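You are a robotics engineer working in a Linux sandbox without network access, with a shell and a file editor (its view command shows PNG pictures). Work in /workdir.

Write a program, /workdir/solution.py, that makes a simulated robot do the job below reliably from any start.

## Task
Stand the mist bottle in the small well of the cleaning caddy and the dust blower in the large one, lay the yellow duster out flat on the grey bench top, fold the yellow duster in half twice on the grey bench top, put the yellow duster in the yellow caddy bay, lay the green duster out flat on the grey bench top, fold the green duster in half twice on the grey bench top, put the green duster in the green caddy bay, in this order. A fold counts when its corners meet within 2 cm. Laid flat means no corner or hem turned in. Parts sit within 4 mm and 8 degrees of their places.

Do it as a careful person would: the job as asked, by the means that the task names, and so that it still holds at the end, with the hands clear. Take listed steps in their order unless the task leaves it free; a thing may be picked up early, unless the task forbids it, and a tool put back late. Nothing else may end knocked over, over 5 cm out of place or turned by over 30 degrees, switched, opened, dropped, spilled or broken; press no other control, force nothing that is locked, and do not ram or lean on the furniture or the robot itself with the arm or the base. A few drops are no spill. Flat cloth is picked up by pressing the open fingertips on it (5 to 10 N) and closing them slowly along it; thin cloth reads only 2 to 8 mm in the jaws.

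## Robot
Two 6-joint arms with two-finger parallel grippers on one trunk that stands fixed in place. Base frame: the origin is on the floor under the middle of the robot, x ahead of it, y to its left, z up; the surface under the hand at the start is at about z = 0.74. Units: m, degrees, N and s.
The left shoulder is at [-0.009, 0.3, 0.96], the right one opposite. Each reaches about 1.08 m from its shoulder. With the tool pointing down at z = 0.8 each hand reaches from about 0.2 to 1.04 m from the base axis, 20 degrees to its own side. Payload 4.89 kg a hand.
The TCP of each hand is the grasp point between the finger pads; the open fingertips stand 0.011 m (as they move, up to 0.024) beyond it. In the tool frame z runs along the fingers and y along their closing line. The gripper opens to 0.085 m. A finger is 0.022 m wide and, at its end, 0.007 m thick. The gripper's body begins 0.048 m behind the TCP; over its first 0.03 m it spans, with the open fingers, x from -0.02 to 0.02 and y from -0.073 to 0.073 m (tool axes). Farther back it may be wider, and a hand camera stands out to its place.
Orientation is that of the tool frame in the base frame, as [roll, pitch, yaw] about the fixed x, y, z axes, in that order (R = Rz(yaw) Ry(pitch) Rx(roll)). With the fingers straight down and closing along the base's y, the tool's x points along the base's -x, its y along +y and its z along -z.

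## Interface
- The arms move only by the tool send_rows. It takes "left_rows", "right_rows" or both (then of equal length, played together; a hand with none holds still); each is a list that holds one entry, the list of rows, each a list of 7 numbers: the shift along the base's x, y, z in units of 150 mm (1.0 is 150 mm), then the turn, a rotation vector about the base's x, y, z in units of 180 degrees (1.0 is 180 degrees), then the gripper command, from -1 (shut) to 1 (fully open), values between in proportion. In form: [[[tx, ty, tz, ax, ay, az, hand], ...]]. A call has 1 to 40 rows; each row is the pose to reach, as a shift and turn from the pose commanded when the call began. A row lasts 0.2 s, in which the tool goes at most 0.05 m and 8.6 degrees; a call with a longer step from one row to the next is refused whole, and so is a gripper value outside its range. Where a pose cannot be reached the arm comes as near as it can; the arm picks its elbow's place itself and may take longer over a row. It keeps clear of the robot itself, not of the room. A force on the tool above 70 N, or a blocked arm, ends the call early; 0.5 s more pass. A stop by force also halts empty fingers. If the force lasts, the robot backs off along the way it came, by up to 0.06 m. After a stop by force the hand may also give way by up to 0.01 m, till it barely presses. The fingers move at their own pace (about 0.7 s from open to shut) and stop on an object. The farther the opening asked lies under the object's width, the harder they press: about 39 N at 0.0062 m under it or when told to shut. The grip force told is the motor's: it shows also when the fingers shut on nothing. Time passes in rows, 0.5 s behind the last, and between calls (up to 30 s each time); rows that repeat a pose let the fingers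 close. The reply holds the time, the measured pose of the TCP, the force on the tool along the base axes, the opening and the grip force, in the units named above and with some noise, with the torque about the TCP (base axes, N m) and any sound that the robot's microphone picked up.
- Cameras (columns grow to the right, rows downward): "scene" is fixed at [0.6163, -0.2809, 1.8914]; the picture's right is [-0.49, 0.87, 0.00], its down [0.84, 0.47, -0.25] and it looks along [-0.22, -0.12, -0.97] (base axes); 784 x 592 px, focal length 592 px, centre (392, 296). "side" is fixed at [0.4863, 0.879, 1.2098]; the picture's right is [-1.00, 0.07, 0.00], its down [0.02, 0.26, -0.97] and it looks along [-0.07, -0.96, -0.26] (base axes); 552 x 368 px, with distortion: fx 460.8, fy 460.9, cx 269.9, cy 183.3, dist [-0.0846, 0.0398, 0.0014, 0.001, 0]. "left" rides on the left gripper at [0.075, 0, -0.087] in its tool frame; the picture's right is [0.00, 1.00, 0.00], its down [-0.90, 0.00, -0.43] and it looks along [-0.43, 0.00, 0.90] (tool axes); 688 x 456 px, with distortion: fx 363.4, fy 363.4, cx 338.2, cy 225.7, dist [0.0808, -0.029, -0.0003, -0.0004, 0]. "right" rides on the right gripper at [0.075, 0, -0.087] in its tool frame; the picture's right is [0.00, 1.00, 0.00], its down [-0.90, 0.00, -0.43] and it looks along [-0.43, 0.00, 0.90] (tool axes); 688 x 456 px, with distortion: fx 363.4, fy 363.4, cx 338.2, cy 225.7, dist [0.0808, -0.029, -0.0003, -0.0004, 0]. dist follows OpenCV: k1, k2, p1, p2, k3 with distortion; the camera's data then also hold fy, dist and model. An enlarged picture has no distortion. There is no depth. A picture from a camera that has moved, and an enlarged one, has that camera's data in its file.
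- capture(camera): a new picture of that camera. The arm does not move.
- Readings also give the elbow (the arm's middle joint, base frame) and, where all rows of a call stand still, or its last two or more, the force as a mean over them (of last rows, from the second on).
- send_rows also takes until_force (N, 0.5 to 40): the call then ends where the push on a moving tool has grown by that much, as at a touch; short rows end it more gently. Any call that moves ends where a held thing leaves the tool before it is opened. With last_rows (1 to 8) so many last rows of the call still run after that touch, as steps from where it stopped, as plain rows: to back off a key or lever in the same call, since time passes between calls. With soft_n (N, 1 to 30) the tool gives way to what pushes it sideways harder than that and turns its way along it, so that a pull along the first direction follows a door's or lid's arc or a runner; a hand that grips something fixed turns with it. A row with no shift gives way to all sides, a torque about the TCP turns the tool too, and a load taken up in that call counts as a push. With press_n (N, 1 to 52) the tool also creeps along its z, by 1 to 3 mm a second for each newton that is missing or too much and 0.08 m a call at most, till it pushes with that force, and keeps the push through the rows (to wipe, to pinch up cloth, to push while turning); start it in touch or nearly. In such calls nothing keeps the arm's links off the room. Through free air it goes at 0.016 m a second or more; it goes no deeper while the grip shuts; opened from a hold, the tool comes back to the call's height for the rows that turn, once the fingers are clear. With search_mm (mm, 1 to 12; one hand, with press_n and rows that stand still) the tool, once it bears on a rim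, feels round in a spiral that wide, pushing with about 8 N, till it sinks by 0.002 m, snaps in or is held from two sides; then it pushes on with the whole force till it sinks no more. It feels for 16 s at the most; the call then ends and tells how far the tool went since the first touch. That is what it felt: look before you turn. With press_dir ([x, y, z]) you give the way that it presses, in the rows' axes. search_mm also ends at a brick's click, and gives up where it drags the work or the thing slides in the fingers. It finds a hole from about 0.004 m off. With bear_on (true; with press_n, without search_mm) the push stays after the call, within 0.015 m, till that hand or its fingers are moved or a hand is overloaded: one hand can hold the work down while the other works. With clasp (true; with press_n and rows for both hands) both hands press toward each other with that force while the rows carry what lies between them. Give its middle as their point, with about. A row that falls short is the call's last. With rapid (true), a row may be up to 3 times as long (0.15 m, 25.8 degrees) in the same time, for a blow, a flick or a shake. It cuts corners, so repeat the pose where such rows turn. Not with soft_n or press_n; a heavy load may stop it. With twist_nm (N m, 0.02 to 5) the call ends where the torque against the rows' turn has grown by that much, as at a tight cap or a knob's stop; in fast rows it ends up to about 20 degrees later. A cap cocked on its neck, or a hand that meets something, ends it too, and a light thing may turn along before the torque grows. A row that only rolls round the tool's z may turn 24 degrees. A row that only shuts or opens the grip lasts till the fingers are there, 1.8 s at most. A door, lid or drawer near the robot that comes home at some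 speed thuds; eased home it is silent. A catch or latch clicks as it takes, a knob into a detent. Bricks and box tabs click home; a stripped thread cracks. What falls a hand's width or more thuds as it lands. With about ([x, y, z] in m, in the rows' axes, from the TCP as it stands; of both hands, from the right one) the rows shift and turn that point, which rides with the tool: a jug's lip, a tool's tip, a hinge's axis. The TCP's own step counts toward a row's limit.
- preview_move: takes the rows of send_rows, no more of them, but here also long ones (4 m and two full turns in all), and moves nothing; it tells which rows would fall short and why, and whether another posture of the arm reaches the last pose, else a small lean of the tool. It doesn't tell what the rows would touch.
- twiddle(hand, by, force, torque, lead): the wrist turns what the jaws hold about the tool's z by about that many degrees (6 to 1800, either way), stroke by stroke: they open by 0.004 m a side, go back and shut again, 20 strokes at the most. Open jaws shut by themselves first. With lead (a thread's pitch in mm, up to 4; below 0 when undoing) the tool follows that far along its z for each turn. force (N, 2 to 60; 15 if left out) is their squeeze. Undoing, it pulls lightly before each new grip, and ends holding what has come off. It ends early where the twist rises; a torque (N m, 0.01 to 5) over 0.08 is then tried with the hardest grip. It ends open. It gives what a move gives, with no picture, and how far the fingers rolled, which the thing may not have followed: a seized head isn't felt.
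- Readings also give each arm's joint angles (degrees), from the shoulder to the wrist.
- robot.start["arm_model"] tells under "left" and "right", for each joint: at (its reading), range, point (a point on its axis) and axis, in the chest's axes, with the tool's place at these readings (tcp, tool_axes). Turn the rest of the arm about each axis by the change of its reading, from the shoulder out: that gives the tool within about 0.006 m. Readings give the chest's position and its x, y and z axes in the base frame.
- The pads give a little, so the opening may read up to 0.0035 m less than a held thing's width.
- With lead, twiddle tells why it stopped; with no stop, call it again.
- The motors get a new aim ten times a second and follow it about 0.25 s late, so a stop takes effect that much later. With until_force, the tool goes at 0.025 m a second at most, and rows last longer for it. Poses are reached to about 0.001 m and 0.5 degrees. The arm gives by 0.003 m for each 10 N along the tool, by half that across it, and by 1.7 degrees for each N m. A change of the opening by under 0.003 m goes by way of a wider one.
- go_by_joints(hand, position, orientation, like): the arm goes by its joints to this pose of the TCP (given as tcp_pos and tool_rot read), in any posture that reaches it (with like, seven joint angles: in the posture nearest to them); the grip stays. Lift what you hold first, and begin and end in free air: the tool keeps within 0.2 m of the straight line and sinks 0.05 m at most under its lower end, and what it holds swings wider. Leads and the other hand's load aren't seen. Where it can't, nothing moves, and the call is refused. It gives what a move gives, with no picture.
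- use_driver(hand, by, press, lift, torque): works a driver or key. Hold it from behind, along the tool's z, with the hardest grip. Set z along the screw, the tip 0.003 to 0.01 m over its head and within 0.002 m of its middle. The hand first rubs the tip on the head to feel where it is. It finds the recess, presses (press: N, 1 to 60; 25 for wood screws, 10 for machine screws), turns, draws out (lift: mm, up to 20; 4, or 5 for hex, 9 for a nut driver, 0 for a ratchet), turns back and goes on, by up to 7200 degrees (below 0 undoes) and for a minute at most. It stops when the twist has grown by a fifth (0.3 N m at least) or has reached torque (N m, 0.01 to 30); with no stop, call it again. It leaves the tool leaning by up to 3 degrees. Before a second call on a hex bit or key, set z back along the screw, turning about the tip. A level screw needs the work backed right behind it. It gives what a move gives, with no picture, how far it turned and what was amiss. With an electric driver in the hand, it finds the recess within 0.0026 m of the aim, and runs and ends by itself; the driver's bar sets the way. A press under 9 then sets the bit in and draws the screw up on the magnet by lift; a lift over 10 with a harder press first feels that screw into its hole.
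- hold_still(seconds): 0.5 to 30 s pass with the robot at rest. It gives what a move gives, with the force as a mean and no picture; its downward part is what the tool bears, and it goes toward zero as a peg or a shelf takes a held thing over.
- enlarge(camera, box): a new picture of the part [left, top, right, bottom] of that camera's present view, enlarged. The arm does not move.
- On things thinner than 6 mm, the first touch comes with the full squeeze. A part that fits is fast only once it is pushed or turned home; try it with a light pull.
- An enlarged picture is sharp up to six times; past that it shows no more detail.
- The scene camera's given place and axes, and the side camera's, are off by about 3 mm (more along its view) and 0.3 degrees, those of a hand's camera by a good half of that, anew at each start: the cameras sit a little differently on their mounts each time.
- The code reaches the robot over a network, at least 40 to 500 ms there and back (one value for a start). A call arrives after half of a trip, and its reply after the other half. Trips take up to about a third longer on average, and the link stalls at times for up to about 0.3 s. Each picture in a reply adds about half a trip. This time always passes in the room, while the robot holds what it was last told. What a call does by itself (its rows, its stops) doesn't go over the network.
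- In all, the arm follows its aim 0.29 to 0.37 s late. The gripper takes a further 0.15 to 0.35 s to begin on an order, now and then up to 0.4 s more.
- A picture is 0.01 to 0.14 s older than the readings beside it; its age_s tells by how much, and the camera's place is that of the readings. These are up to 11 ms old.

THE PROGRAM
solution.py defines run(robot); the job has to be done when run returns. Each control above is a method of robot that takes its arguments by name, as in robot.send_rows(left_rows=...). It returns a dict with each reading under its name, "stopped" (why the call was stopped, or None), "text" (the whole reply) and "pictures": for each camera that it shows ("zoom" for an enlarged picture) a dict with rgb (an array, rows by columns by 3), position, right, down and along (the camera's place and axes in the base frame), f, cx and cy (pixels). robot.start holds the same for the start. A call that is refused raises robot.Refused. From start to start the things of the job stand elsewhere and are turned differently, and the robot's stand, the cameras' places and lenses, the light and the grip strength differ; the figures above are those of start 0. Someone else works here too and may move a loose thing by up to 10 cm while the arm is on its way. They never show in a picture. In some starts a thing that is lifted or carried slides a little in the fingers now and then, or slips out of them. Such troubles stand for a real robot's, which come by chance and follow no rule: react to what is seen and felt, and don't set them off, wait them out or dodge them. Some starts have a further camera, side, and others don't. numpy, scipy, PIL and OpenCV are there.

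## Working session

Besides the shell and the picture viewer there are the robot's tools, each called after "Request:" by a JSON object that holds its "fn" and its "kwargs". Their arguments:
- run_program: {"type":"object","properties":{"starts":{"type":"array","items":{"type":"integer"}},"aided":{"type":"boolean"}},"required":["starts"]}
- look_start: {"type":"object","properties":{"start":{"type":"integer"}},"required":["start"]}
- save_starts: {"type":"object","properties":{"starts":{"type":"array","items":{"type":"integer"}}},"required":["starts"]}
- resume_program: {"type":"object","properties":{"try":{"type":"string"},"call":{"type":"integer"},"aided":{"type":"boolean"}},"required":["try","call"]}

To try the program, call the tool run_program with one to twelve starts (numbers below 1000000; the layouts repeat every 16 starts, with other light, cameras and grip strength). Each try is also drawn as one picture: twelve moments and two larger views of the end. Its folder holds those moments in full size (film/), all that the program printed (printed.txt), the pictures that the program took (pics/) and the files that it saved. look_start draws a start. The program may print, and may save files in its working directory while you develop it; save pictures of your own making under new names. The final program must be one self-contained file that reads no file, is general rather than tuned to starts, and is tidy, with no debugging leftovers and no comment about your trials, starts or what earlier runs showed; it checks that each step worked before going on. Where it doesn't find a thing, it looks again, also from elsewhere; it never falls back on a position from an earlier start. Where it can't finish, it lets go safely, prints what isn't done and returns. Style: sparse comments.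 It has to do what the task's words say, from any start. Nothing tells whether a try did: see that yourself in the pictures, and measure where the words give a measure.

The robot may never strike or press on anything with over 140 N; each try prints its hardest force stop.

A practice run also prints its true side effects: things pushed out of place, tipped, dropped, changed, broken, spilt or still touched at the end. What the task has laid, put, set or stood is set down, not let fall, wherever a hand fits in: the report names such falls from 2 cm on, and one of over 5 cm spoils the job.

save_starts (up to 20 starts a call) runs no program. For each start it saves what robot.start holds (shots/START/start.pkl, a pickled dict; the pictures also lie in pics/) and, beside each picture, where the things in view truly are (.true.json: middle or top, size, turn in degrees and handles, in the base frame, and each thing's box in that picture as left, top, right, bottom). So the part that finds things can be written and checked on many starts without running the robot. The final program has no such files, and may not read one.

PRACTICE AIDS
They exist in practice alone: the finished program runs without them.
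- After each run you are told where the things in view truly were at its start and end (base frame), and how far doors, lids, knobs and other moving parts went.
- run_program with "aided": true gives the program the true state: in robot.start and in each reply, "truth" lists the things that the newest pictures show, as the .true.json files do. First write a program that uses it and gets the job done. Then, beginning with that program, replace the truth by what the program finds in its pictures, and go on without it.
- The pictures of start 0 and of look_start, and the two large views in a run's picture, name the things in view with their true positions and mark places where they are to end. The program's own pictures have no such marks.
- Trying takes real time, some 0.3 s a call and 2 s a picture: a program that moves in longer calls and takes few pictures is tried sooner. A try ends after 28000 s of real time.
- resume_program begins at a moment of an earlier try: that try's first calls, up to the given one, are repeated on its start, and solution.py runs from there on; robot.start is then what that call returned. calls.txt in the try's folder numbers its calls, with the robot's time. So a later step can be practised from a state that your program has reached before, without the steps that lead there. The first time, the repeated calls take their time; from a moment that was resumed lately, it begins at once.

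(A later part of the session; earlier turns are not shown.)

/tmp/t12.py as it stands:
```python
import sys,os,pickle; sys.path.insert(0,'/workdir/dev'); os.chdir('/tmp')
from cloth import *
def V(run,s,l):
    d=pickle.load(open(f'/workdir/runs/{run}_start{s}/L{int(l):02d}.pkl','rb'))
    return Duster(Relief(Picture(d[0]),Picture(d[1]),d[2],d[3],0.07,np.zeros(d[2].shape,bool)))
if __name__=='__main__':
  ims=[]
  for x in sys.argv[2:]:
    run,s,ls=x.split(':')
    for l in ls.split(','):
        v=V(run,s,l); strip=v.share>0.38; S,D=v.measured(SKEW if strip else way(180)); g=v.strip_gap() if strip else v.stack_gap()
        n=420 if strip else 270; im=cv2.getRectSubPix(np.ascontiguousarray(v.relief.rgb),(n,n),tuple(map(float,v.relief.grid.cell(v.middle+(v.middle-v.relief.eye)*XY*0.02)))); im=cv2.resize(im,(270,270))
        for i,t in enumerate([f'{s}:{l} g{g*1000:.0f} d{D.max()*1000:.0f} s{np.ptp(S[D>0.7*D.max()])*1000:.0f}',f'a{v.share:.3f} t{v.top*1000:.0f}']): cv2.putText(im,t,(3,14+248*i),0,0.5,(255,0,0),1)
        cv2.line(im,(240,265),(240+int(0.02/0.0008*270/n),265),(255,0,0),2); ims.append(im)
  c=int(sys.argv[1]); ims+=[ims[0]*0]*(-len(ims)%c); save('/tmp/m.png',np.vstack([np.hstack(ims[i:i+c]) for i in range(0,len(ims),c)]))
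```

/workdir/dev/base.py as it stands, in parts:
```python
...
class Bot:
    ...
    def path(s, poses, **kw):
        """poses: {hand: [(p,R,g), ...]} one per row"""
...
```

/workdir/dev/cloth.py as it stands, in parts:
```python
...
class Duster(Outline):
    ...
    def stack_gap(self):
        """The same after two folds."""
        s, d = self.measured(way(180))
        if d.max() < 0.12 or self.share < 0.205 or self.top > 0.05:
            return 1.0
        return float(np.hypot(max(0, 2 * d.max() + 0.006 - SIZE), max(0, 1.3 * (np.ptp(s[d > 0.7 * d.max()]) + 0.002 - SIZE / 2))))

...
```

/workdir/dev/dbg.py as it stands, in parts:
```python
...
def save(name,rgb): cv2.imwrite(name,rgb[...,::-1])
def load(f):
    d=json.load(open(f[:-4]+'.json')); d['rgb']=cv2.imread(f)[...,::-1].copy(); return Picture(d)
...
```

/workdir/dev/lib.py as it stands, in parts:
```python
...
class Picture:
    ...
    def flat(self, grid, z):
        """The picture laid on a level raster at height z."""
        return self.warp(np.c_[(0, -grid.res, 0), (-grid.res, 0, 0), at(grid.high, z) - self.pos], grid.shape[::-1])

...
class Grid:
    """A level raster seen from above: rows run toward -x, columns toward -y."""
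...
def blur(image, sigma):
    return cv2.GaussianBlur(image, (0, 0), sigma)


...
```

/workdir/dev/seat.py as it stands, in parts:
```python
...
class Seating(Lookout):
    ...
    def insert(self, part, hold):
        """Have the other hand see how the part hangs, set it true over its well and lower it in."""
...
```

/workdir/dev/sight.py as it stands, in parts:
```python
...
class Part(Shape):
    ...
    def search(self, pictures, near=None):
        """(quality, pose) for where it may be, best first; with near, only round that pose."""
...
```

View /tmp/m.png

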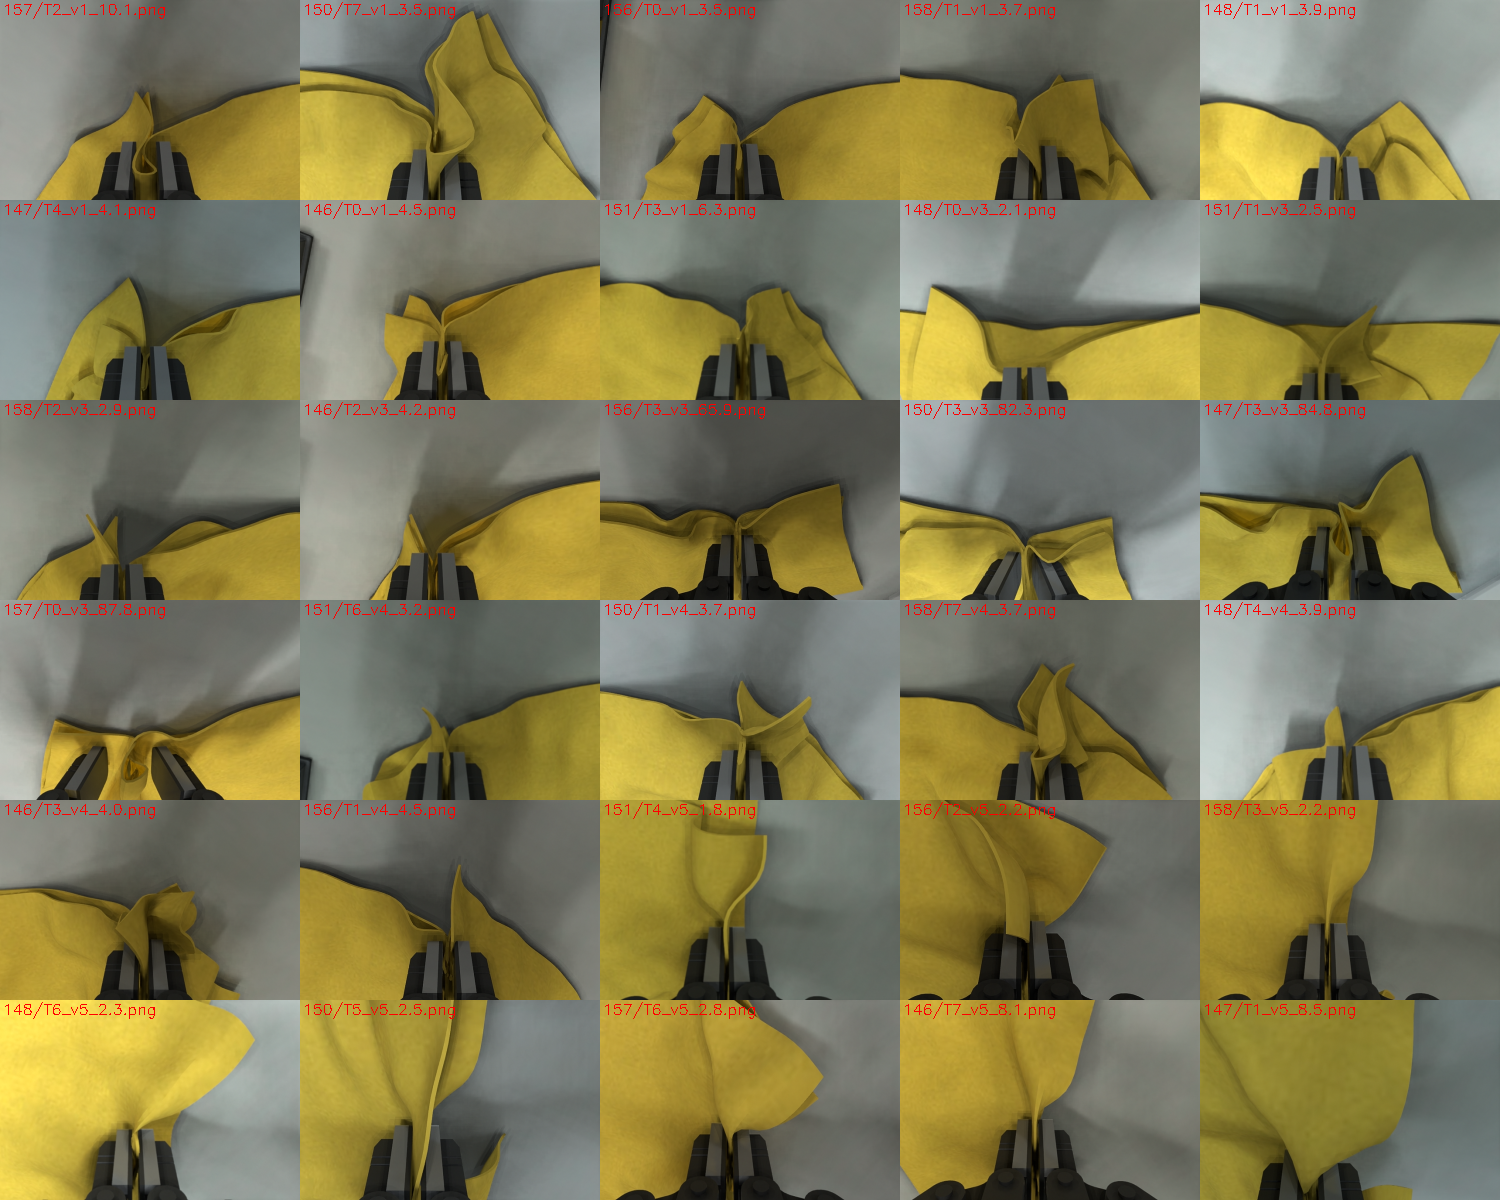

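```bash
cd /workdir; cat > /tmp/t13.py <<'E'
import sys; sys.path.insert(0,'/tmp')
from t12 import *
ims=[]
for x in sys.argv[2:]:
    run,s,ls=x.split(':')
    for l in ls.split(','):
        d=pickle.load(open(f'/workdir/runs/{run}_start{s}/L{int(l):02d}.pkl','rb')); v=V(run,s,l)
        c=v.quad[np.argmax(v.quad@way(45))]
        g=Grid(c[:2]-vec(0.065,0.095),c[:2]+vec(0.015,0.015),0.000275)
        im=Picture(d[0]).flat(g,TOP+0.008).astype(np.float32); sh=blur(im,1.0); im=np.clip(sh+3*(sh-blur(im,6)),0,255).astype(np.uint8)
        cv2.putText(im,f'{s}:{l} g{v.stack_gap()*1000:.0f}',(3,14),0,0.5,(255,0,0),1); cv2.line(im,(300,280),(300+int(0.02/g.res),280),(255,0,0),2); ims.append(im[:290,:398])
c=int(sys.argv[1]); ims+=[ims[0]*0]*(-len(ims)%c); save('/tmp/m.png',np.vstack([np.hstack(ims[i:i+c]) for i in range(0,len(ims),c)]))
E
python3 /tmp/t13.py 4 024:208:8,22 024:211:12,21 024:213:10,28 024:218:11,30 024:220:12 024:223:13 024:227:8 024:230:12,25 024:235:18 024:237:12 024:239:26
```

```text
(no output)
```

View /tmp/m.png

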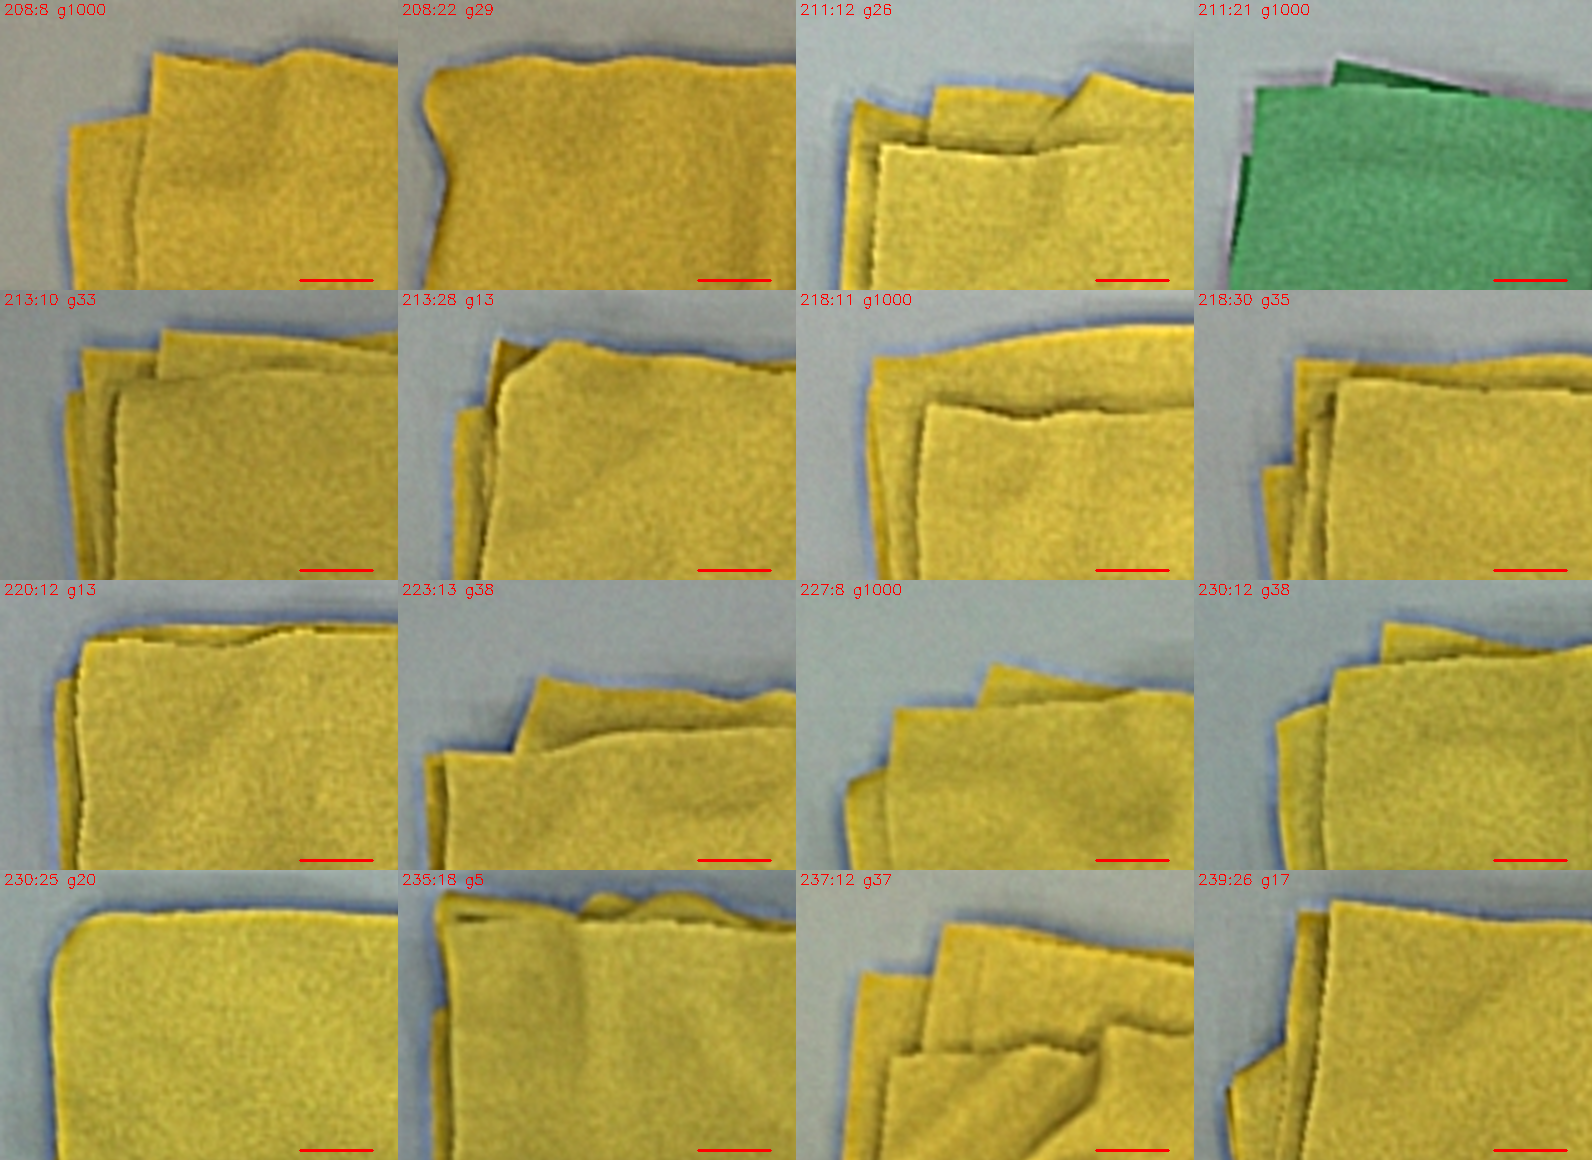

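```bash
cd /workdir; grep -n -A48 "def first_fold" dev/cloth_020.py; grep -h -E "FOLD|CATCH|bare|MISHAP|STOW" runs/019_*/log.txt | cut -c1-110 | head -120; ls runs/019_*/[EFG]*.png | wc -l
```

```text
614:    def first_fold(self, v, proud, opening=0.04):
615-        """Fold the duster into a slanting strip, which both arms can reach, with the lower hem a little proud."""
616-        k = v.facing(way(0))
617-        ends = [v.halfway(k + j, 0.014) for j in (1, 3)]
618-        across = unit(cross(ends[0] - ends[1], UP))
619-        plan, course = self.folding([Spot(p - across * proud / 2, across, 0, 0) for p in ends], across,
620-                                    vec(self.near + 0.165, self.mid, 0) + SKEW * 0.07, SKEW, 20, 0.07, opening)
621-        self.mark(v, 'fold', plan)  #D
622-        self.pinch(plan, opening, force=9)
623-        self.lay(plan, course)
624-
625-    def bare(self, v):
626-        """Push the upper hem back a little at the strip's middle, so that fingertips find the lower one."""
627-        k = v.facing(-SKEW)
628-        return self.stroke(v, [v.halfway(k, 0.016)], [cross(UP, unit(v.quad[(k + 1) % 4] - v.quad[k])) * 0.011], 3)
629-
630-    def second_fold(self, v, anyway, opening=0.04):
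631-        """Fold the strip, if the pinch at its open side takes both layers; tell whether it was folded."""
632-        k = v.facing(SKEW)
633-        spine, edge = v.halfway(k, 0.0), v.halfway(k + 2, 0.0)
634-        u = unit(spine - edge)
635-        across = cross(u, UP)
636-        spots = [Spot(spine - u * 0.009, across, 0, 0, -u * 0.13), Spot(edge + u * 0.013, across, 0, 0, u * 0.33)]
637-        plan, course = self.folding(spots, across, vec(self.near + 0.04, self.mid, 0), way(180), P['tilt2'], 0.07, opening)
638-        self.mark(v, 'fold', plan)  #D
639-        hand = min(plan, key=lambda h: norm(plan[h].middle - edge))
640-        self.pinch({hand: plan[hand]}, opening, force=9)
641-        log('CATCH', self.a.width(hand))  #D
642-        if self.a.width(hand) < 0.003 and not anyway:
643-            self.unpinch({hand: 0 * u}, opening)
644-            return False
645-        self.pinch({OTHER[hand]: plan[OTHER[hand]]}, opening, force=9, alone=False)
646-        self.lay(plan, course)
647-        return True
648-
649-    def stow(self, v, bay, opening=0.065):
650-        k = v.facing(way(180))
651-        inner = cross(UP, unit(v.quad[(k + 1) % 4] - v.quad[k]))
652-        _, plan = next(self.plans([[Spot(v.halfway(k, 0.02), inner)]], opening, FELT + 0.006))
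653-        self.mark(v, 'stow', plan); log('stance', {h: (s.yaw, s.lean) for h, s in plan.items()})  #D
654-        self.pinch(plan, opening, FELT + 0.006, force=9)
655-        plan, ahead = {h: s._replace(middle=self.tips(h) * XY) for h, s in plan.items()}, way(180)
656-        self.lay(plan, functools.partial(self.laying, spin=-heading(inner), spine=bay + ahead * 0.05, ahead=ahead, length=0.11, tilt=0, drag=0, z=TOP + 0.01))
657-
658-
659-def setup(robot):  #D
660-    import glob  #D
661-    T = {}  #D
662-    for f in glob.glob(f'/workdir/shots/{start_no() % 16}/pics/*.true.json'):  #D
[342|909|c132] FOLD 1
[398|1002|c152] bare ([0.003,-0.01,0.]) left [0.8396, 0.0235, 0.7664] [-179.9, -0.2, -161.9] F[-0.7, 1.5, 5.5]
[435|1054|c164] CATCH 0.0018
[460|1097|c175] bare ([0.002,-0.011,0.]) left [0.8444, 0.018, 0.7665] [-179.8, -0.2, -168.2] F[-0.4, -0.1, 3.0
[495|1145|c186] CATCH 0.003
[565|1348|c214] STOW [0.585,-0.192,0.]
[25|91|c9] MISHAP the cloth is not in the fingers
[185|526|c84] FOLD 1
[235|627|c105] bare ([0.004,-0.01,0.]) left [0.7862, 0.034, 0.7665] [179.7, 0.1, -158.1] F[-0.5, 0.0, 2.5] w=0
[263|672|c116] CATCH 0.0024
[288|711|c127] bare ([0.004,-0.01,0.]) left [0.7953, 0.0401, 0.7658] [179.8, 0.0, -158.0] F[-0.4, 0.6, 5.4] w=
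[314|752|c138] CATCH 0.0023
[332|778|c147] bare ([0.004,-0.01,0.]) left [0.7933, 0.0359, 0.7664] [-179.8, 0.3, -161.4] F[0.0, 1.1, 3.9] w=
[361|822|c159] CATCH 0.0025
[427|986|c188] STOW [0.342,-0.142,0.]
[665|1497|c298] MISHAP stopped in row 3 (left hand): the held thing left the tool; the commanded pose is now t
[856|1827|c395] FOLD 2
[908|1925|c416] bare ([0.003,-0.011,0.]) left [0.7865, 0.0302, 0.7662] [179.6, 0.0, -165.8] F[0.3, 1.6, 4.0] w
[936|1966|c428] CATCH 0.0036
[995|2103|c456] STOW [0.342,-0.142,0.]
[671|1541|c347] MISHAP stopped in row 6 (left hand): the arm was blocked (forearm on something outside); the c
[673|1543|c349] MISHAP stopped in row 2 (left hand): the arm was blocked; the commanded pose is now the measur
[676|1544|c351] MISHAP stopped in row 2 (left hand): the arm was blocked; the commanded pose is now the measur
[678|1546|c353] MISHAP stopped in row 2 (left hand): the arm was blocked; the commanded pose is now the measur
[680|1547|c355] MISHAP stopped in row 3 (left hand): the arm was blocked (forearm on something outside); the c
[681|1548|c357] MISHAP stopped in row 3 (left hand): the arm was blocked (forearm on something outside); the c
[683|1549|c359] MISHAP stopped in row 2 (left hand): the arm was blocked; the commanded pose is now the measur
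[685|1551|c361] MISHAP stopped in row 3 (left hand): the arm was blocked (forearm on something outside); the c
[687|1552|c363] MISHAP stopped in row 3 (left hand): the arm was blocked; the commanded pose is now the measur
[692|1558|c368] FOLD 1
[746|1657|c391] bare ([0.003,-0.011,0.]) left [0.8436, -0.0148, 0.7661] [180.0, -0.1, -163.6] F[0.0, 0.9, 4.9]
[769|1684|c401] CATCH 0.0021
[788|1714|c411] bare ([0.003,-0.011,0.]) left [0.8481, -0.0154, 0.7661] [-179.8, 0.2, -165.8] F[-1.5, 1.2, 3.7
[813|1748|c422] CATCH 0.0024
[832|1784|c432] bare ([0.003,-0.011,0.]) left [0.8493, -0.014, 0.7663] [-179.8, -0.1, -166.5] F[0.0, 0.0, 4.4]
[862|1825|c443] CATCH 0.002
[925|1976|c471] STOW [0.585,-0.242,0.]
[377|878|c180] MISHAP the cloth is not in the fingers left [0.7709, 0.1129, 0.7655] [180.0, 0.0, -141.5] F[-0.
[410|925|c200] FOLD 1
[467|1034|c222] bare ([0.003,-0.011,0.]) left [0.8407, 0.0272, 0.7667] [179.8, -0.1, -163.1] F[-0.5, 0.9, 3.4]
[499|1091|c234] CATCH 0.0025
[518|1124|c244] bare ([0.003,-0.011,0.]) left [0.8388, 0.0206, 0.7662] [179.9, -0.2, -164.6] F[-0.9, 1.3, 3.7]
[543|1154|c254] CATCH 0.0023
[563|1188|c264] bare ([0.003,-0.01,0.]) left [0.8398, 0.0142, 0.7665] [179.9, 0.3, -161.7] F[0.5, 1.5, 3.8] w=
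[589|1222|c274] CATCH 0.0023
[649|1404|c302] STOW [0.585,-0.192,0.]
[806|1680|c379] FOLD 2
[856|1774|c400] bare ([0.003,-0.01,0.]) left [0.8343, 0.0216, 0.7663] [-179.8, 0.0, -162.3] F[0.4, 0.0, 2.4] w
[880|1806|c410] CATCH 0.0013
[900|1837|c420] bare ([0.003,-0.011,0.]) left [0.8373, 0.0203, 0.7663] [-179.9, 0.3, -164.2] F[1.1, 2.1, 3.4] 
[925|1870|c431] CATCH 0.0021
[944|1899|c441] bare ([0.002,-0.011,0.]) left [0.8416, 0.0193, 0.7663] [180.0, 0.3, -167.3] F[0.3, 0.8, 2.4] w
[968|1930|c451] CATCH 0.0026
[1022|2069|c478] STOW [0.585,-0.192,0.]
[147|422|c63] FOLD 1
[193|500|c82] bare ([0.004,-0.01,0.]) left [0.7802, 0.0327, 0.7662] [179.8, -0.1, -158.3] F[-0.5, 0.9, 4.2] w=
[215|532|c92] CATCH 0.0023
[236|570|c102] bare ([0.003,-0.01,0.]) left [0.7818, 0.0348, 0.7663] [180.0, 0.3, -161.9] F[-0.1, 0.8, 4.6] w=
[259|603|c113] CATCH 0.0025
[280|639|c124] bare ([0.003,-0.011,0.]) left [0.7828, 0.0354, 0.766] [179.9, 0.4, -163.5] F[-0.6, 1.1, 4.6] w=
[301|669|c134] CATCH 0.0031
    w.stow(v,bays[0]); log('STOW',bays[0]); v=w.survey(colour,bays[0][:2]-0.13,bays[0][:2]+0.13); place=bays[0
[181|527|c89] FOLD 1
[226|617|c110] bare ([0.003,-0.011,0.]) left [0.8532, -0.0266, 0.7664] [-180.0, 0.0, -164.2] F[0.9, 0.3, 3.4] 
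[252|657|c121] CATCH 0.0036
[312|848|c149] STOW [0.585,-0.242,0.]
[329|787|c158] FOLD 1
[387|890|c180] bare ([0.003,-0.011,0.]) left [0.8488, 0.0322, 0.7655] [179.9, 0.0, -166.8] F[-0.6, 0.4, 3.4] w
[411|923|c190] CATCH 0.0018
[432|954|c200] bare ([0.003,-0.011,0.]) left [0.8513, 0.0316, 0.7655] [179.8, 0.4, -165.8] F[-0.7, 1.1, 3.1] w
[464|1003|c211] CATCH 0.0029
[484|1036|c221] bare ([0.003,-0.01,0.]) left [0.8485, 0.0288, 0.7653] [-179.7, 0.3, -162.4] F[-1.3, -0.5, 3.4]
[511|1070|c232] CATCH 0.0022
[572|1251|c260] STOW [0.392,-0.192,0.]
[810|1847|c362] MISHAP the cloth is not in the fingers left [0.796, 0.124, 0.767] [-179.9, 0.1, -126.5] F[0.13
[183|443|c85] MISHAP the cloth is not in the fingers left [0.818, 0.0816, 0.7656] [-179.7, 0.2, -132.2] F[-2.0
[553|1161|c274] FOLD 2
[606|1264|c295] bare ([0.003,-0.011,0.]) left [0.8477, 0.0257, 0.7664] [179.7, 0.1, -163.4] F[-0.6, 1.3, 3.1] 
[631|1297|c305] CATCH 0.0021
[650|1335|c315] bare ([0.004,-0.01,0.]) left [0.8441, 0.0269, 0.7663] [-179.9, 0.0, -157.4] F[-0.7, 1.3, 2.7] 
[684|1393|c327] CATCH 0.0029
[704|1426|c337] bare ([0.004,-0.01,0.]) left [0.8493, 0.0193, 0.7663] [179.9, 0.0, -157.6] F[-0.4, 0.1, 2.3] w
[728|1462|c347] CATCH 0.0029
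[792|1623|c375] STOW [0.585,-0.192,0.]
[133|346|c60] FOLD 2
[181|432|c80] bare ([0.004,-0.01,0.]) left [0.7864, 0.0373, 0.7664] [179.9, 0.1, -159.5] F[0.1, 1.6, 5.8] w=0.
[204|466|c91] CATCH 0.004
[263|638|c117] STOW [0.342,-0.142,0.]
[819|1900|c359] MISHAP the cloth is not in the fingers left [0.7375, 0.1097, 1.091] [179.6, 15.9, 47.8] F[-0.2
[504|946|c230] FOLD 2
[565|1057|c251] bare ([0.004,-0.01,0.]) left [0.833, -0.0103, 0.7664] [179.6, -0.2, -157.0] F[-0.3, 0.3, 3.4] 
[599|1107|c262] CATCH 0.0026
[622|1149|c272] bare ([0.005,-0.01,0.]) left [0.8307, -0.013, 0.7666] [180.0, 0.1, -153.9] F[-0.4, 0.2, 3.1] w
[658|1211|c284] CATCH 0.0039
[727|1374|c311] STOW [0.584,-0.242,0.]
[920|1727|c393] FOLD 0
[984|1837|c413] CATCH 0.0019
[1006|1868|c423] bare ([0.003,-0.011,0.]) left [0.8412, -0.0125, 0.7664] [-180.0, -0.1, -164.5] F[0.3, 1.5, 4.
[1034|1902|c434] CATCH 0.0029
[1056|1935|c444] bare ([0.003,-0.011,0.]) left [0.84, -0.019, 0.7665] [-179.9, 0.4, -166.2] F[0.0, 0.8, 3.0] w
[1090|1984|c455] CATCH 0.0039
[1114|2093|c464] MISHAP stopped in row 3 (right hand): the force on the tool passed its limit at 70 N (the rea
[157|506|c66] MISHAP the cloth is not in the fingers left [0.696, 0.0713, 0.7655] [-179.9, 0.0, -130.3] F[-1.0
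[300|802|c137] FOLD 2
[355|903|c159] bare ([0.004,-0.01,0.]) left [0.7901, 0.033, 0.7665] [-179.8, 0.2, -158.6] F[-0.8, 0.9, 2.2] w=
[383|956|c170] CATCH 0.0028
[403|986|c180] bare ([0.004,-0.01,0.]) left [0.7969, 0.0263, 0.7666] [-180.0, 0.2, -158.4] F[-0.9, 0.9, 1.7] w
[432|1041|c192] CATCH 0.0025
[450|1073|c202] bare ([0.003,-0.01,0.]) left [0.7988, 0.0237, 0.7664] [179.9, 0.1, -162.3] F[-0.3, 1.0, 4.4] w
[477|1114|c213] CATCH 0.0013
    w.stow(v,bays[0]); log('STOW',bays[0]); v=w.survey(colour,bays[0][:2]-0.13,bays[0][:2]+0.13); place=bays[0
[180|495|c82] MISHAP the cloth is not in the fingers left [0.9096, 0.0099, 0.7675] [-180.0, 24.3, 140.1] F[0.8
[334|760|c163] FOLD 2
[387|855|c184] bare ([0.003,-0.011,0.]) left [0.8565, -0.0244, 0.7663] [-179.9, 0.2, -166.6] F[-0.2, 1.7, 2.9]
[418|907|c195] CATCH 0.004
[473|1042|c222] STOW [0.585,-0.242,0.]
[744|1713|c352] FOLD 0
[811|1837|c375] CATCH 0.004
[873|2018|c403] STOW [0.585,-0.242,0.]
78
```

```bash
cd /workdir; python3 - <<'E'
import glob,cv2,numpy as np,re
fs=sorted(glob.glob('/workdir/runs/019_*/F*.png'))+sorted(glob.glob('/workdir/runs/020_*/F*.png'))
ims=[]
for f in fs[:30]:
    im=cv2.resize(cv2.imread(f),(320,212),interpolation=cv2.INTER_AREA); cv2.putText(im,f.split('start')[1],(2,14),0,0.5,(0,0,255),1); ims.append(im)
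ims+=[ims[0]*0]*(-len(ims)%5)
cv2.imwrite('/tmp/m.png',np.vstack([np.hstack(ims[i:i+5]) for i in range(0,len(ims),5)]))
E
```

```text
(no output)
```

View /tmp/m.png

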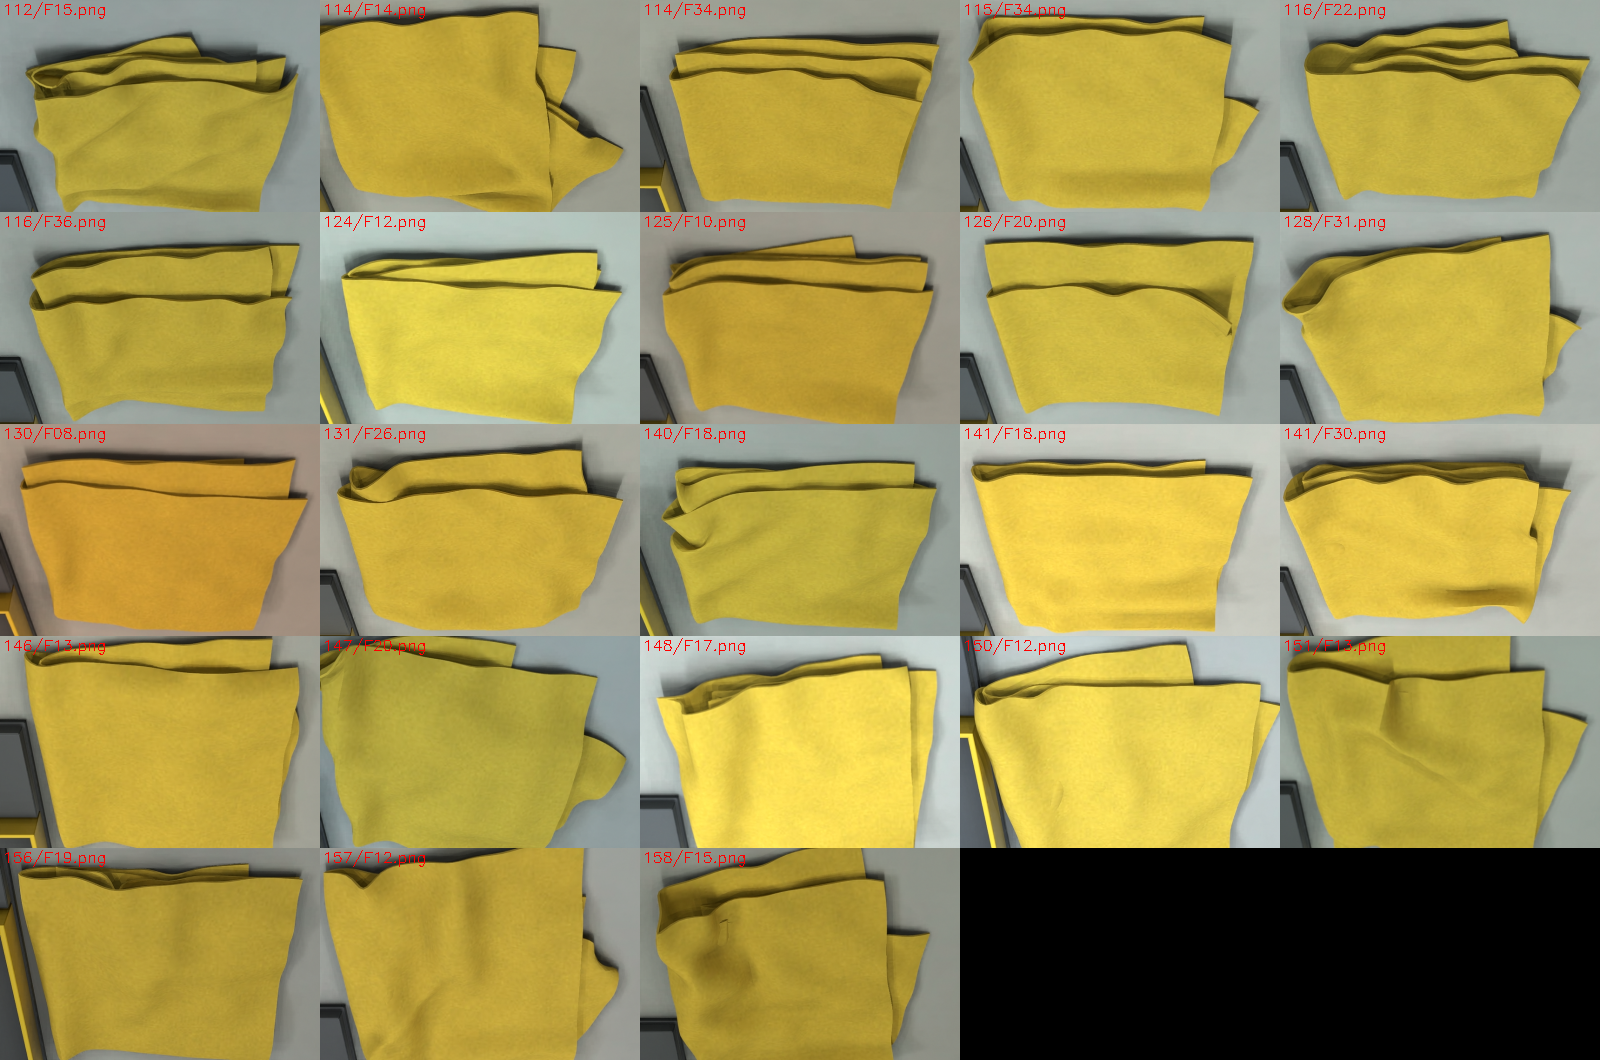

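```bash
cd /workdir; python3 - <<'E'
import glob,cv2,numpy as np,re
fs=sorted(glob.glob('/workdir/runs/019_*/E*.png'))
print(len(fs))
ims=[]
for f in fs[:36]:
    im=cv2.resize(cv2.imread(f),(266,176),interpolation=cv2.INTER_AREA); cv2.putText(im,f.split('start')[1],(2,14),0,0.5,(0,0,255),1); ims.append(im)
ims+=[ims[0]*0]*(-len(ims)%6)
cv2.imwrite('/tmp/m.png',np.vstack([np.hstack(ims[i:i+6]) for i in range(0,len(ims),6)]))
E
```

```text
50
```

View /tmp/m.png

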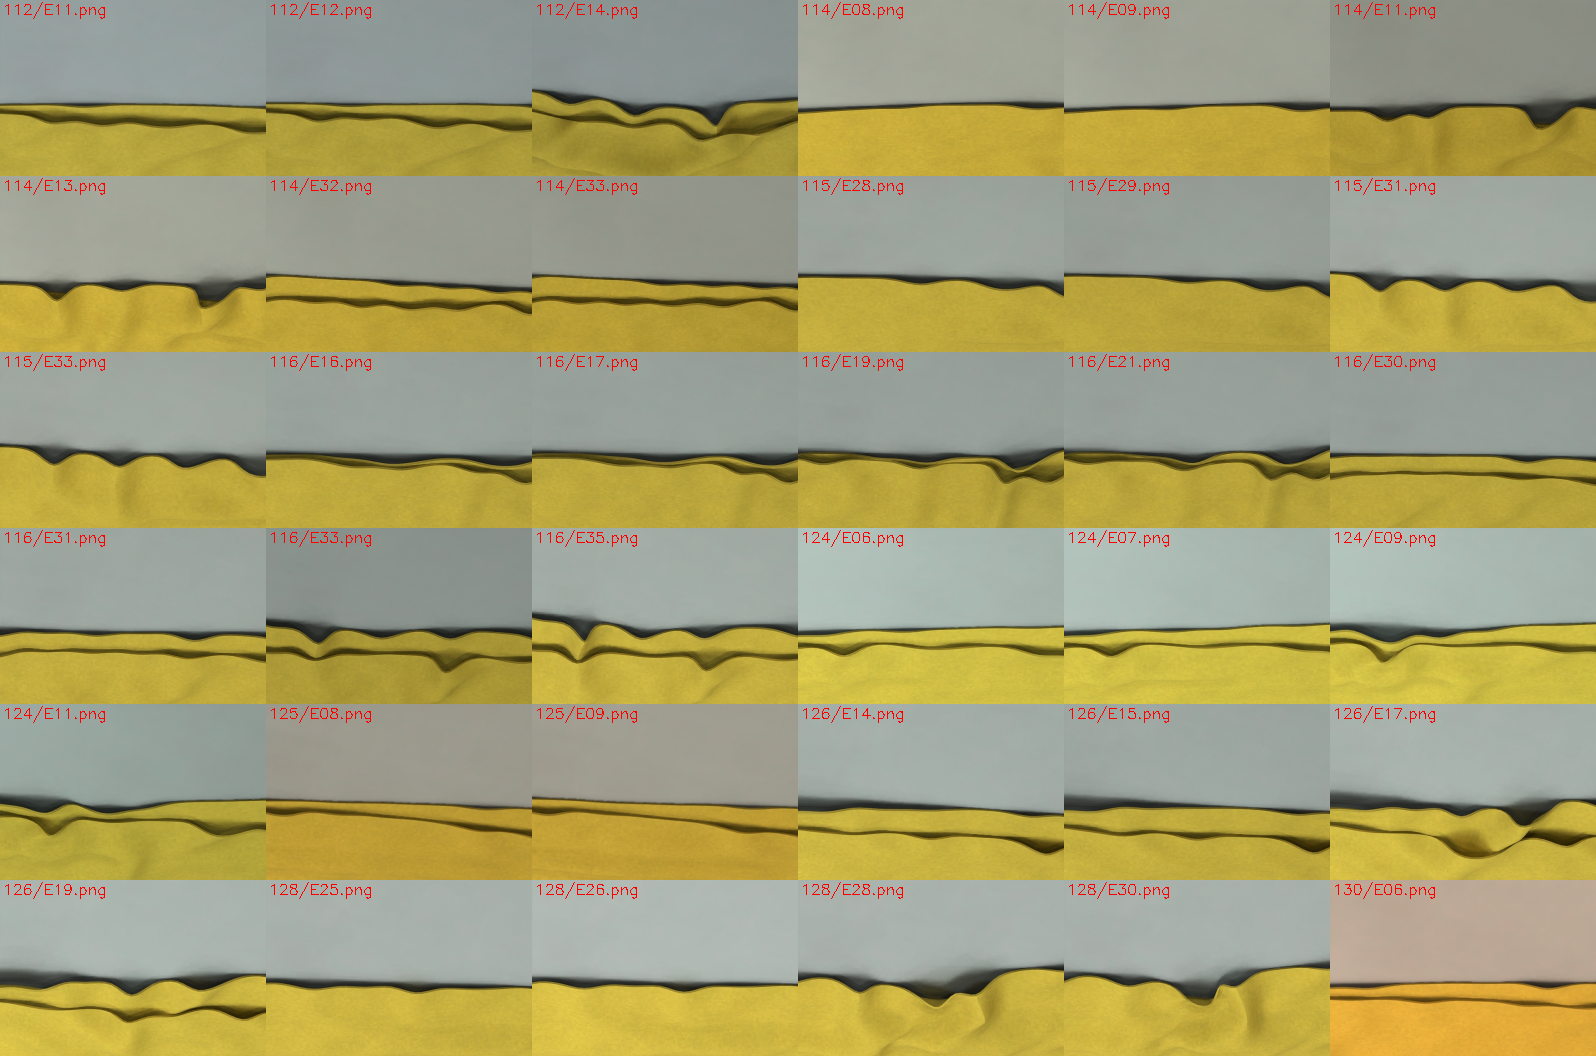

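```bash
cd /workdir; python3 - <<'E'
import glob,re
for d in sorted(glob.glob('runs/024_*')):
    L=open(d+'/log.txt').read().split('\n'); last=''
    for i,l in enumerate(L):
        if ' look ' in l: last=l.split()[2]
        if 'FOLD 2' in l:
            out=[]
            for m in L[i-1:i+16]:
                if ' look ' in m: break
                w=re.search(r'\] (\w+) (left|right) .*F(\[.*\]) w=([\d.]+) ff=([\d.]+)',m)
                if w: out.append(f"{w[1][:2]}{w[2][0].upper()} {float(w[4])*1000:.1f}"+(f"({w[3].split(',')[2][:-1].strip()}N)" if w[1][0]=='p' else ''))
                elif 'tauten' in m or 'tilt' in m: out.append(m.split('] ',1)[1][:75])
            print(d[-3:],last,' '.join(out))
E
grep -n -A14 "FOLD 2" runs/024_start223/log.txt | head -20; sed -n 1,400p runs/024_start223/calls.txt | sed -n 185,215p | cut -c1-220
```

```text
208 L07 tilt 24 1.068 {right:(-73.5 -16) left:(-73.5 16)} (18 29 18 29) prR 73.0(4.63N) prL 70.8(5.79N) piR 3.6(1.08N) piL 4.6(1.41N) tauten 0.0005794 1.658 huR 3.6 huL 4.6 laR 3.6 laL 4.6
208 L21 tilt 24 1.184 {right:(-71.71 -24) left:(-71.71 16)} (19 30 19 30) prR 70.8(5.44N) prL 70.9(5.71N) piR 4.2(2.16N) piL 3.8(8.35N) tauten 0.000849 1.737 huR 4.2 huL 3.8 laR 4.2 laL 3.8
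211 L11 tilt 24 1.554 {right:(-251.3 8) left:(-251.3 -24)} (20 30 20 30) prR 70.9(4.93N) prL 70.9(5.5N) piR 3.3(2.44N) piL 3.1(1.03N) tauten 0.0006991 2.215 huR 3.3 huL 3.1 laR 3.3 laL 3.1
211 L20 tilt 24 1.633 {right:(-255.9 16) left:(-75.92 8)} (15 28 20 28) prR 70.7(5.63N) prL 70.8(5.58N) piR 4.0(0.21N) piL 4.3(0.39N) tauten 0.0006341 2.025 huR 4.0 huL 4.3 laR 4.0 laL 4.3
213 L09 tilt 24 1.233 {right:(-250.1 8) left:(-70.13 8)} (22 31 22 31) prR 70.8(5.54N) prL 71.2(5.64N) piR 6.3(1.14N) piL 5.3(1.62N) tauten 0.005174 2.404 huR 3.2 huL 5.3 laR 3.2 laL 5.3
213 L27 tilt 24 1.33 {right:(-73.04 -24) left:(-73.04 8)} (17 29 20 29) prR 71.0(5.51N) prL 70.7(5.74N) piR 3.4(9.54N) piL 4.2(8.56N) tauten 0.003279 1.563 huR 3.4 huL 4.2 laR 2.8 laL 4.2
218 L10 tilt 40 0.2206 {right:(-68.73 -24) left:(-68.73 8)} (21 45 21 45) prR 71.0(6.58N) prL 70.7(5.73N) piR 3.4(0.19N) piL 3.4(1.62N) tauten -0.0006872 2.326 huR 3.4 huL 3.3 laR 3.4 laL 3.3
218 L29 tilt 40 0.2583 {right:(-72.49 -24) left:(-72.49 8)} (18 44 18 44) prR 70.2(5.34N) prL 71.0(4.99N) piR 3.1(2.98N) piL 3.8(0.29N) tauten 0.001249 1.573 huR 3.1 huL 3.8 laR 3.1 laL 3.8
220 L11 tilt 40 0.243 {right:(-70.97 -24) left:(-70.97 8)} (19 44 19 44) prR 70.3(5.77N) prL 71.2(7.32N) piR 2.4(1.55N) piL 4.8(6.63N) tauten 0.0159 0.7291 huR 2.4 huL 4.8 laR 2.4 laL 4.3
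223 L12 tilt 24 1.162 {right:(-69.51 -24) left:(-69.51 16)} (21 31 21 31) prR 71.1(5.53N) prL 71.3(7.11N) piR 6.5(2.65N) piL 4.1(2.39N) tauten 0.0007056 2.116 huR 6.5 huL 4.1 laR 5.8 laL 4.1
227 L07 tilt 25 1.113 {right:(-255.3 8) left:(-255.3 -24)} (16 29 17 29) prR 70.8(6.04N) prL 70.9(5.31N) piR 3.2(8.43N) piL 2.8(2.74N) tauten 0.008091 1.662 huR 3.2 huL 2.8 laR 3.2 laL 2.8
230 L11 tilt 25 0.1667 {right:(-257.5 8) left:(-77.46 8)} (13 28 13 28) prR 70.7(5.99N) prL 71.0(6.06N) piR 3.3(0.14N) piL 4.0(0.9N) tauten 7.106e-05 2.349 huR 3.3 huL 4.0 laR 3.3 laL 4.0
230 L24 tilt 25 0.1667 {right:(-252.9 8) left:(-72.88 8)} (17 30 17 30) prR 70.8(6.8N) prL 70.9(5.78N) piR 3.3(1.37N) piL 3.7(2.15N) tauten 0.003794 1.846 huR 3.3 huL 3.7 laR 3.3 laL 3.7
235 L17 tilt 25 0.2455 {right:(-71.22 -24) left:(-71.22 8)} (19 31 19 31) prR 71.2(5.86N) prL 71.0(7.29N) piR 3.3(6.87N) piL 4.1(2.83N) tauten -0.0003111 3.7 huR 3.3 huL 4.1 laR 3.3 laL 4.1
237 L11 tilt 25 1.146 {right:(-252 8) left:(-252 -24)} (19 31 20 31) prR 70.3(7.29N) prL 71.2(6.34N) piR 8.3(8.35N) piL 3.5(9.07N) tauten 0.001693 1.923 huR 3.6 huL 3.5 laR 3.6 laL 3.6
239 L25 tilt 25 0.9216 {right:(-72.16 -24) left:(-72.16 8)} (18 31 20 31) prR 71.1(4.98N) prL 70.5(6.33N) piR 3.1(1.78N) piL 4.6(2.15N) tauten 0.0003924 3.001 huR 3.1 huL 4.6 laR 3.1 laL 4.6
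148:[481|1320|c215] FOLD 2
149-[491|1339|c218] pressed right [0.8957, -0.0651, 0.7604] [179.9, -23.8, 110.8] F[-0.18, -0.99, 5.53] w=0.0711 ff=2.5
150-[491|1339|c218] pressed left [0.8497, 0.0513, 0.7597] [180.0, 15.8, 110.7] F[-1.11, 0.89, 7.11] w=0.0713 ff=1.8
151-[508|1421|c220] pinched right [0.8959, -0.0671, 0.7677] [179.4, -23.6, 111.0] F[0.12, 0.28, 2.65] w=0.0065 ff=8.1
152-[508|1421|c220] pinched left [0.8499, 0.0528, 0.7678] [179.8, 16.1, 110.4] F[0.06, -0.18, 2.39] w=0.0041 ff=21.5
153-[508|1421|c220] CATCH 0.0041 0.0065
154-[512|1442|c222] tauten 0.0007056 2.116
155-[512|1442|c222] hung right [0.8953, -0.0727, 0.8977] [176.3, -24.5, 111.9] F[-1.1, 2.4, -0.4] w=0.0065 ff=8.1
156-[512|1442|c222] hung left [0.8468, 0.0536, 0.8992] [-179.8, 15.6, 110.5] F[0.3, -1.6, -0.1] w=0.0041 ff=21.6
157-[517|1474|c224] laid right [0.7521, -0.0696, 0.7713] [154.1, -21.6, 100.0] F[-0.1, 1.8, 0.9] w=0.0058 ff=7.7
158-[517|1474|c224] laid left [0.7494, 0.0661, 0.7743] [155.3, 14.5, 83.4] F[0.5, -2.1, -0.5] w=0.0041 ff=22.4
159-[524|1492|c228] caddy 0.6509 [0.487,-0.155,0.74] 0.1377
160-[529|1500|c232] look L13 right area 0.2491 sides [0.174,0.152,0.128,0.146] top 0.02376 wavy 0.02145 blunt [0.027,0.01,0.013,0.002] keen [66.,62.,54.,68.] gaps 1 0.03818
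161-[529|1500|c232] REDO 1 0.03818
162-[534|1508|c236] look L14 right area 0.2499 sides [0.174,0.151,0.129,0.148] top 0.02396 wavy 0.02214 blunt [0.027,0.01,0.012,0.002] keen [61.,63.,53.,65.] gaps 1 0.03792
185 414.1 s send_rows
186 415.4 s send_rows
187 417.6 s send_rows
188 421.6 s send_rows
189 421.7 s enlarge
190 423.6 s send_rows
191 423.7 s enlarge
192 428.7 s send_rows
193 430.1 s send_rows
194 431.4 s send_rows
195 433.6 s send_rows
196 434.6 s send_rows
197 438.6 s send_rows
198 438.7 s enlarge
199 440.6 s send_rows
200 440.6 s enlarge
201 447.1 s send_rows
202 448.4 s send_rows
203 449.8 s send_rows
204 458.0 s send_rows
205 460.0 s send_rows
206 462.4 s send_rows
207 464.1 s send_rows
208 467.7 s send_rows
209 471.7 s send_rows
210 473.3 s send_rows
211 474.7 s send_rows
212 479.0 s send_rows
213 479.1 s enlarge
214 480.9 s send_rows
215 481.0 s enlarge
```

```bash
cd /workdir; python3 - <<'E'
import glob,cv2,numpy as np
fs=sorted(glob.glob('/workdir/runs/020_*/T*_v[026]_*.png'),key=lambda f:f.split('_v')[1])
ims=[]
for f in fs[:30]:
    im=cv2.resize(cv2.imread(f),(320,212),interpolation=cv2.INTER_AREA); cv2.putText(im,f.split('start')[1],(2,14),0,0.5,(0,0,255),1); ims.append(im)
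ims+=[ims[0]*0]*(-len(ims)%5)
cv2.imwrite('/tmp/m.png',np.vstack([np.hstack(ims[i:i+5]) for i in range(0,len(ims),5)]))
E
python3 -c "import mujoco" ; pip list 2>/dev/null | head -50
```

```text
(no output)
```

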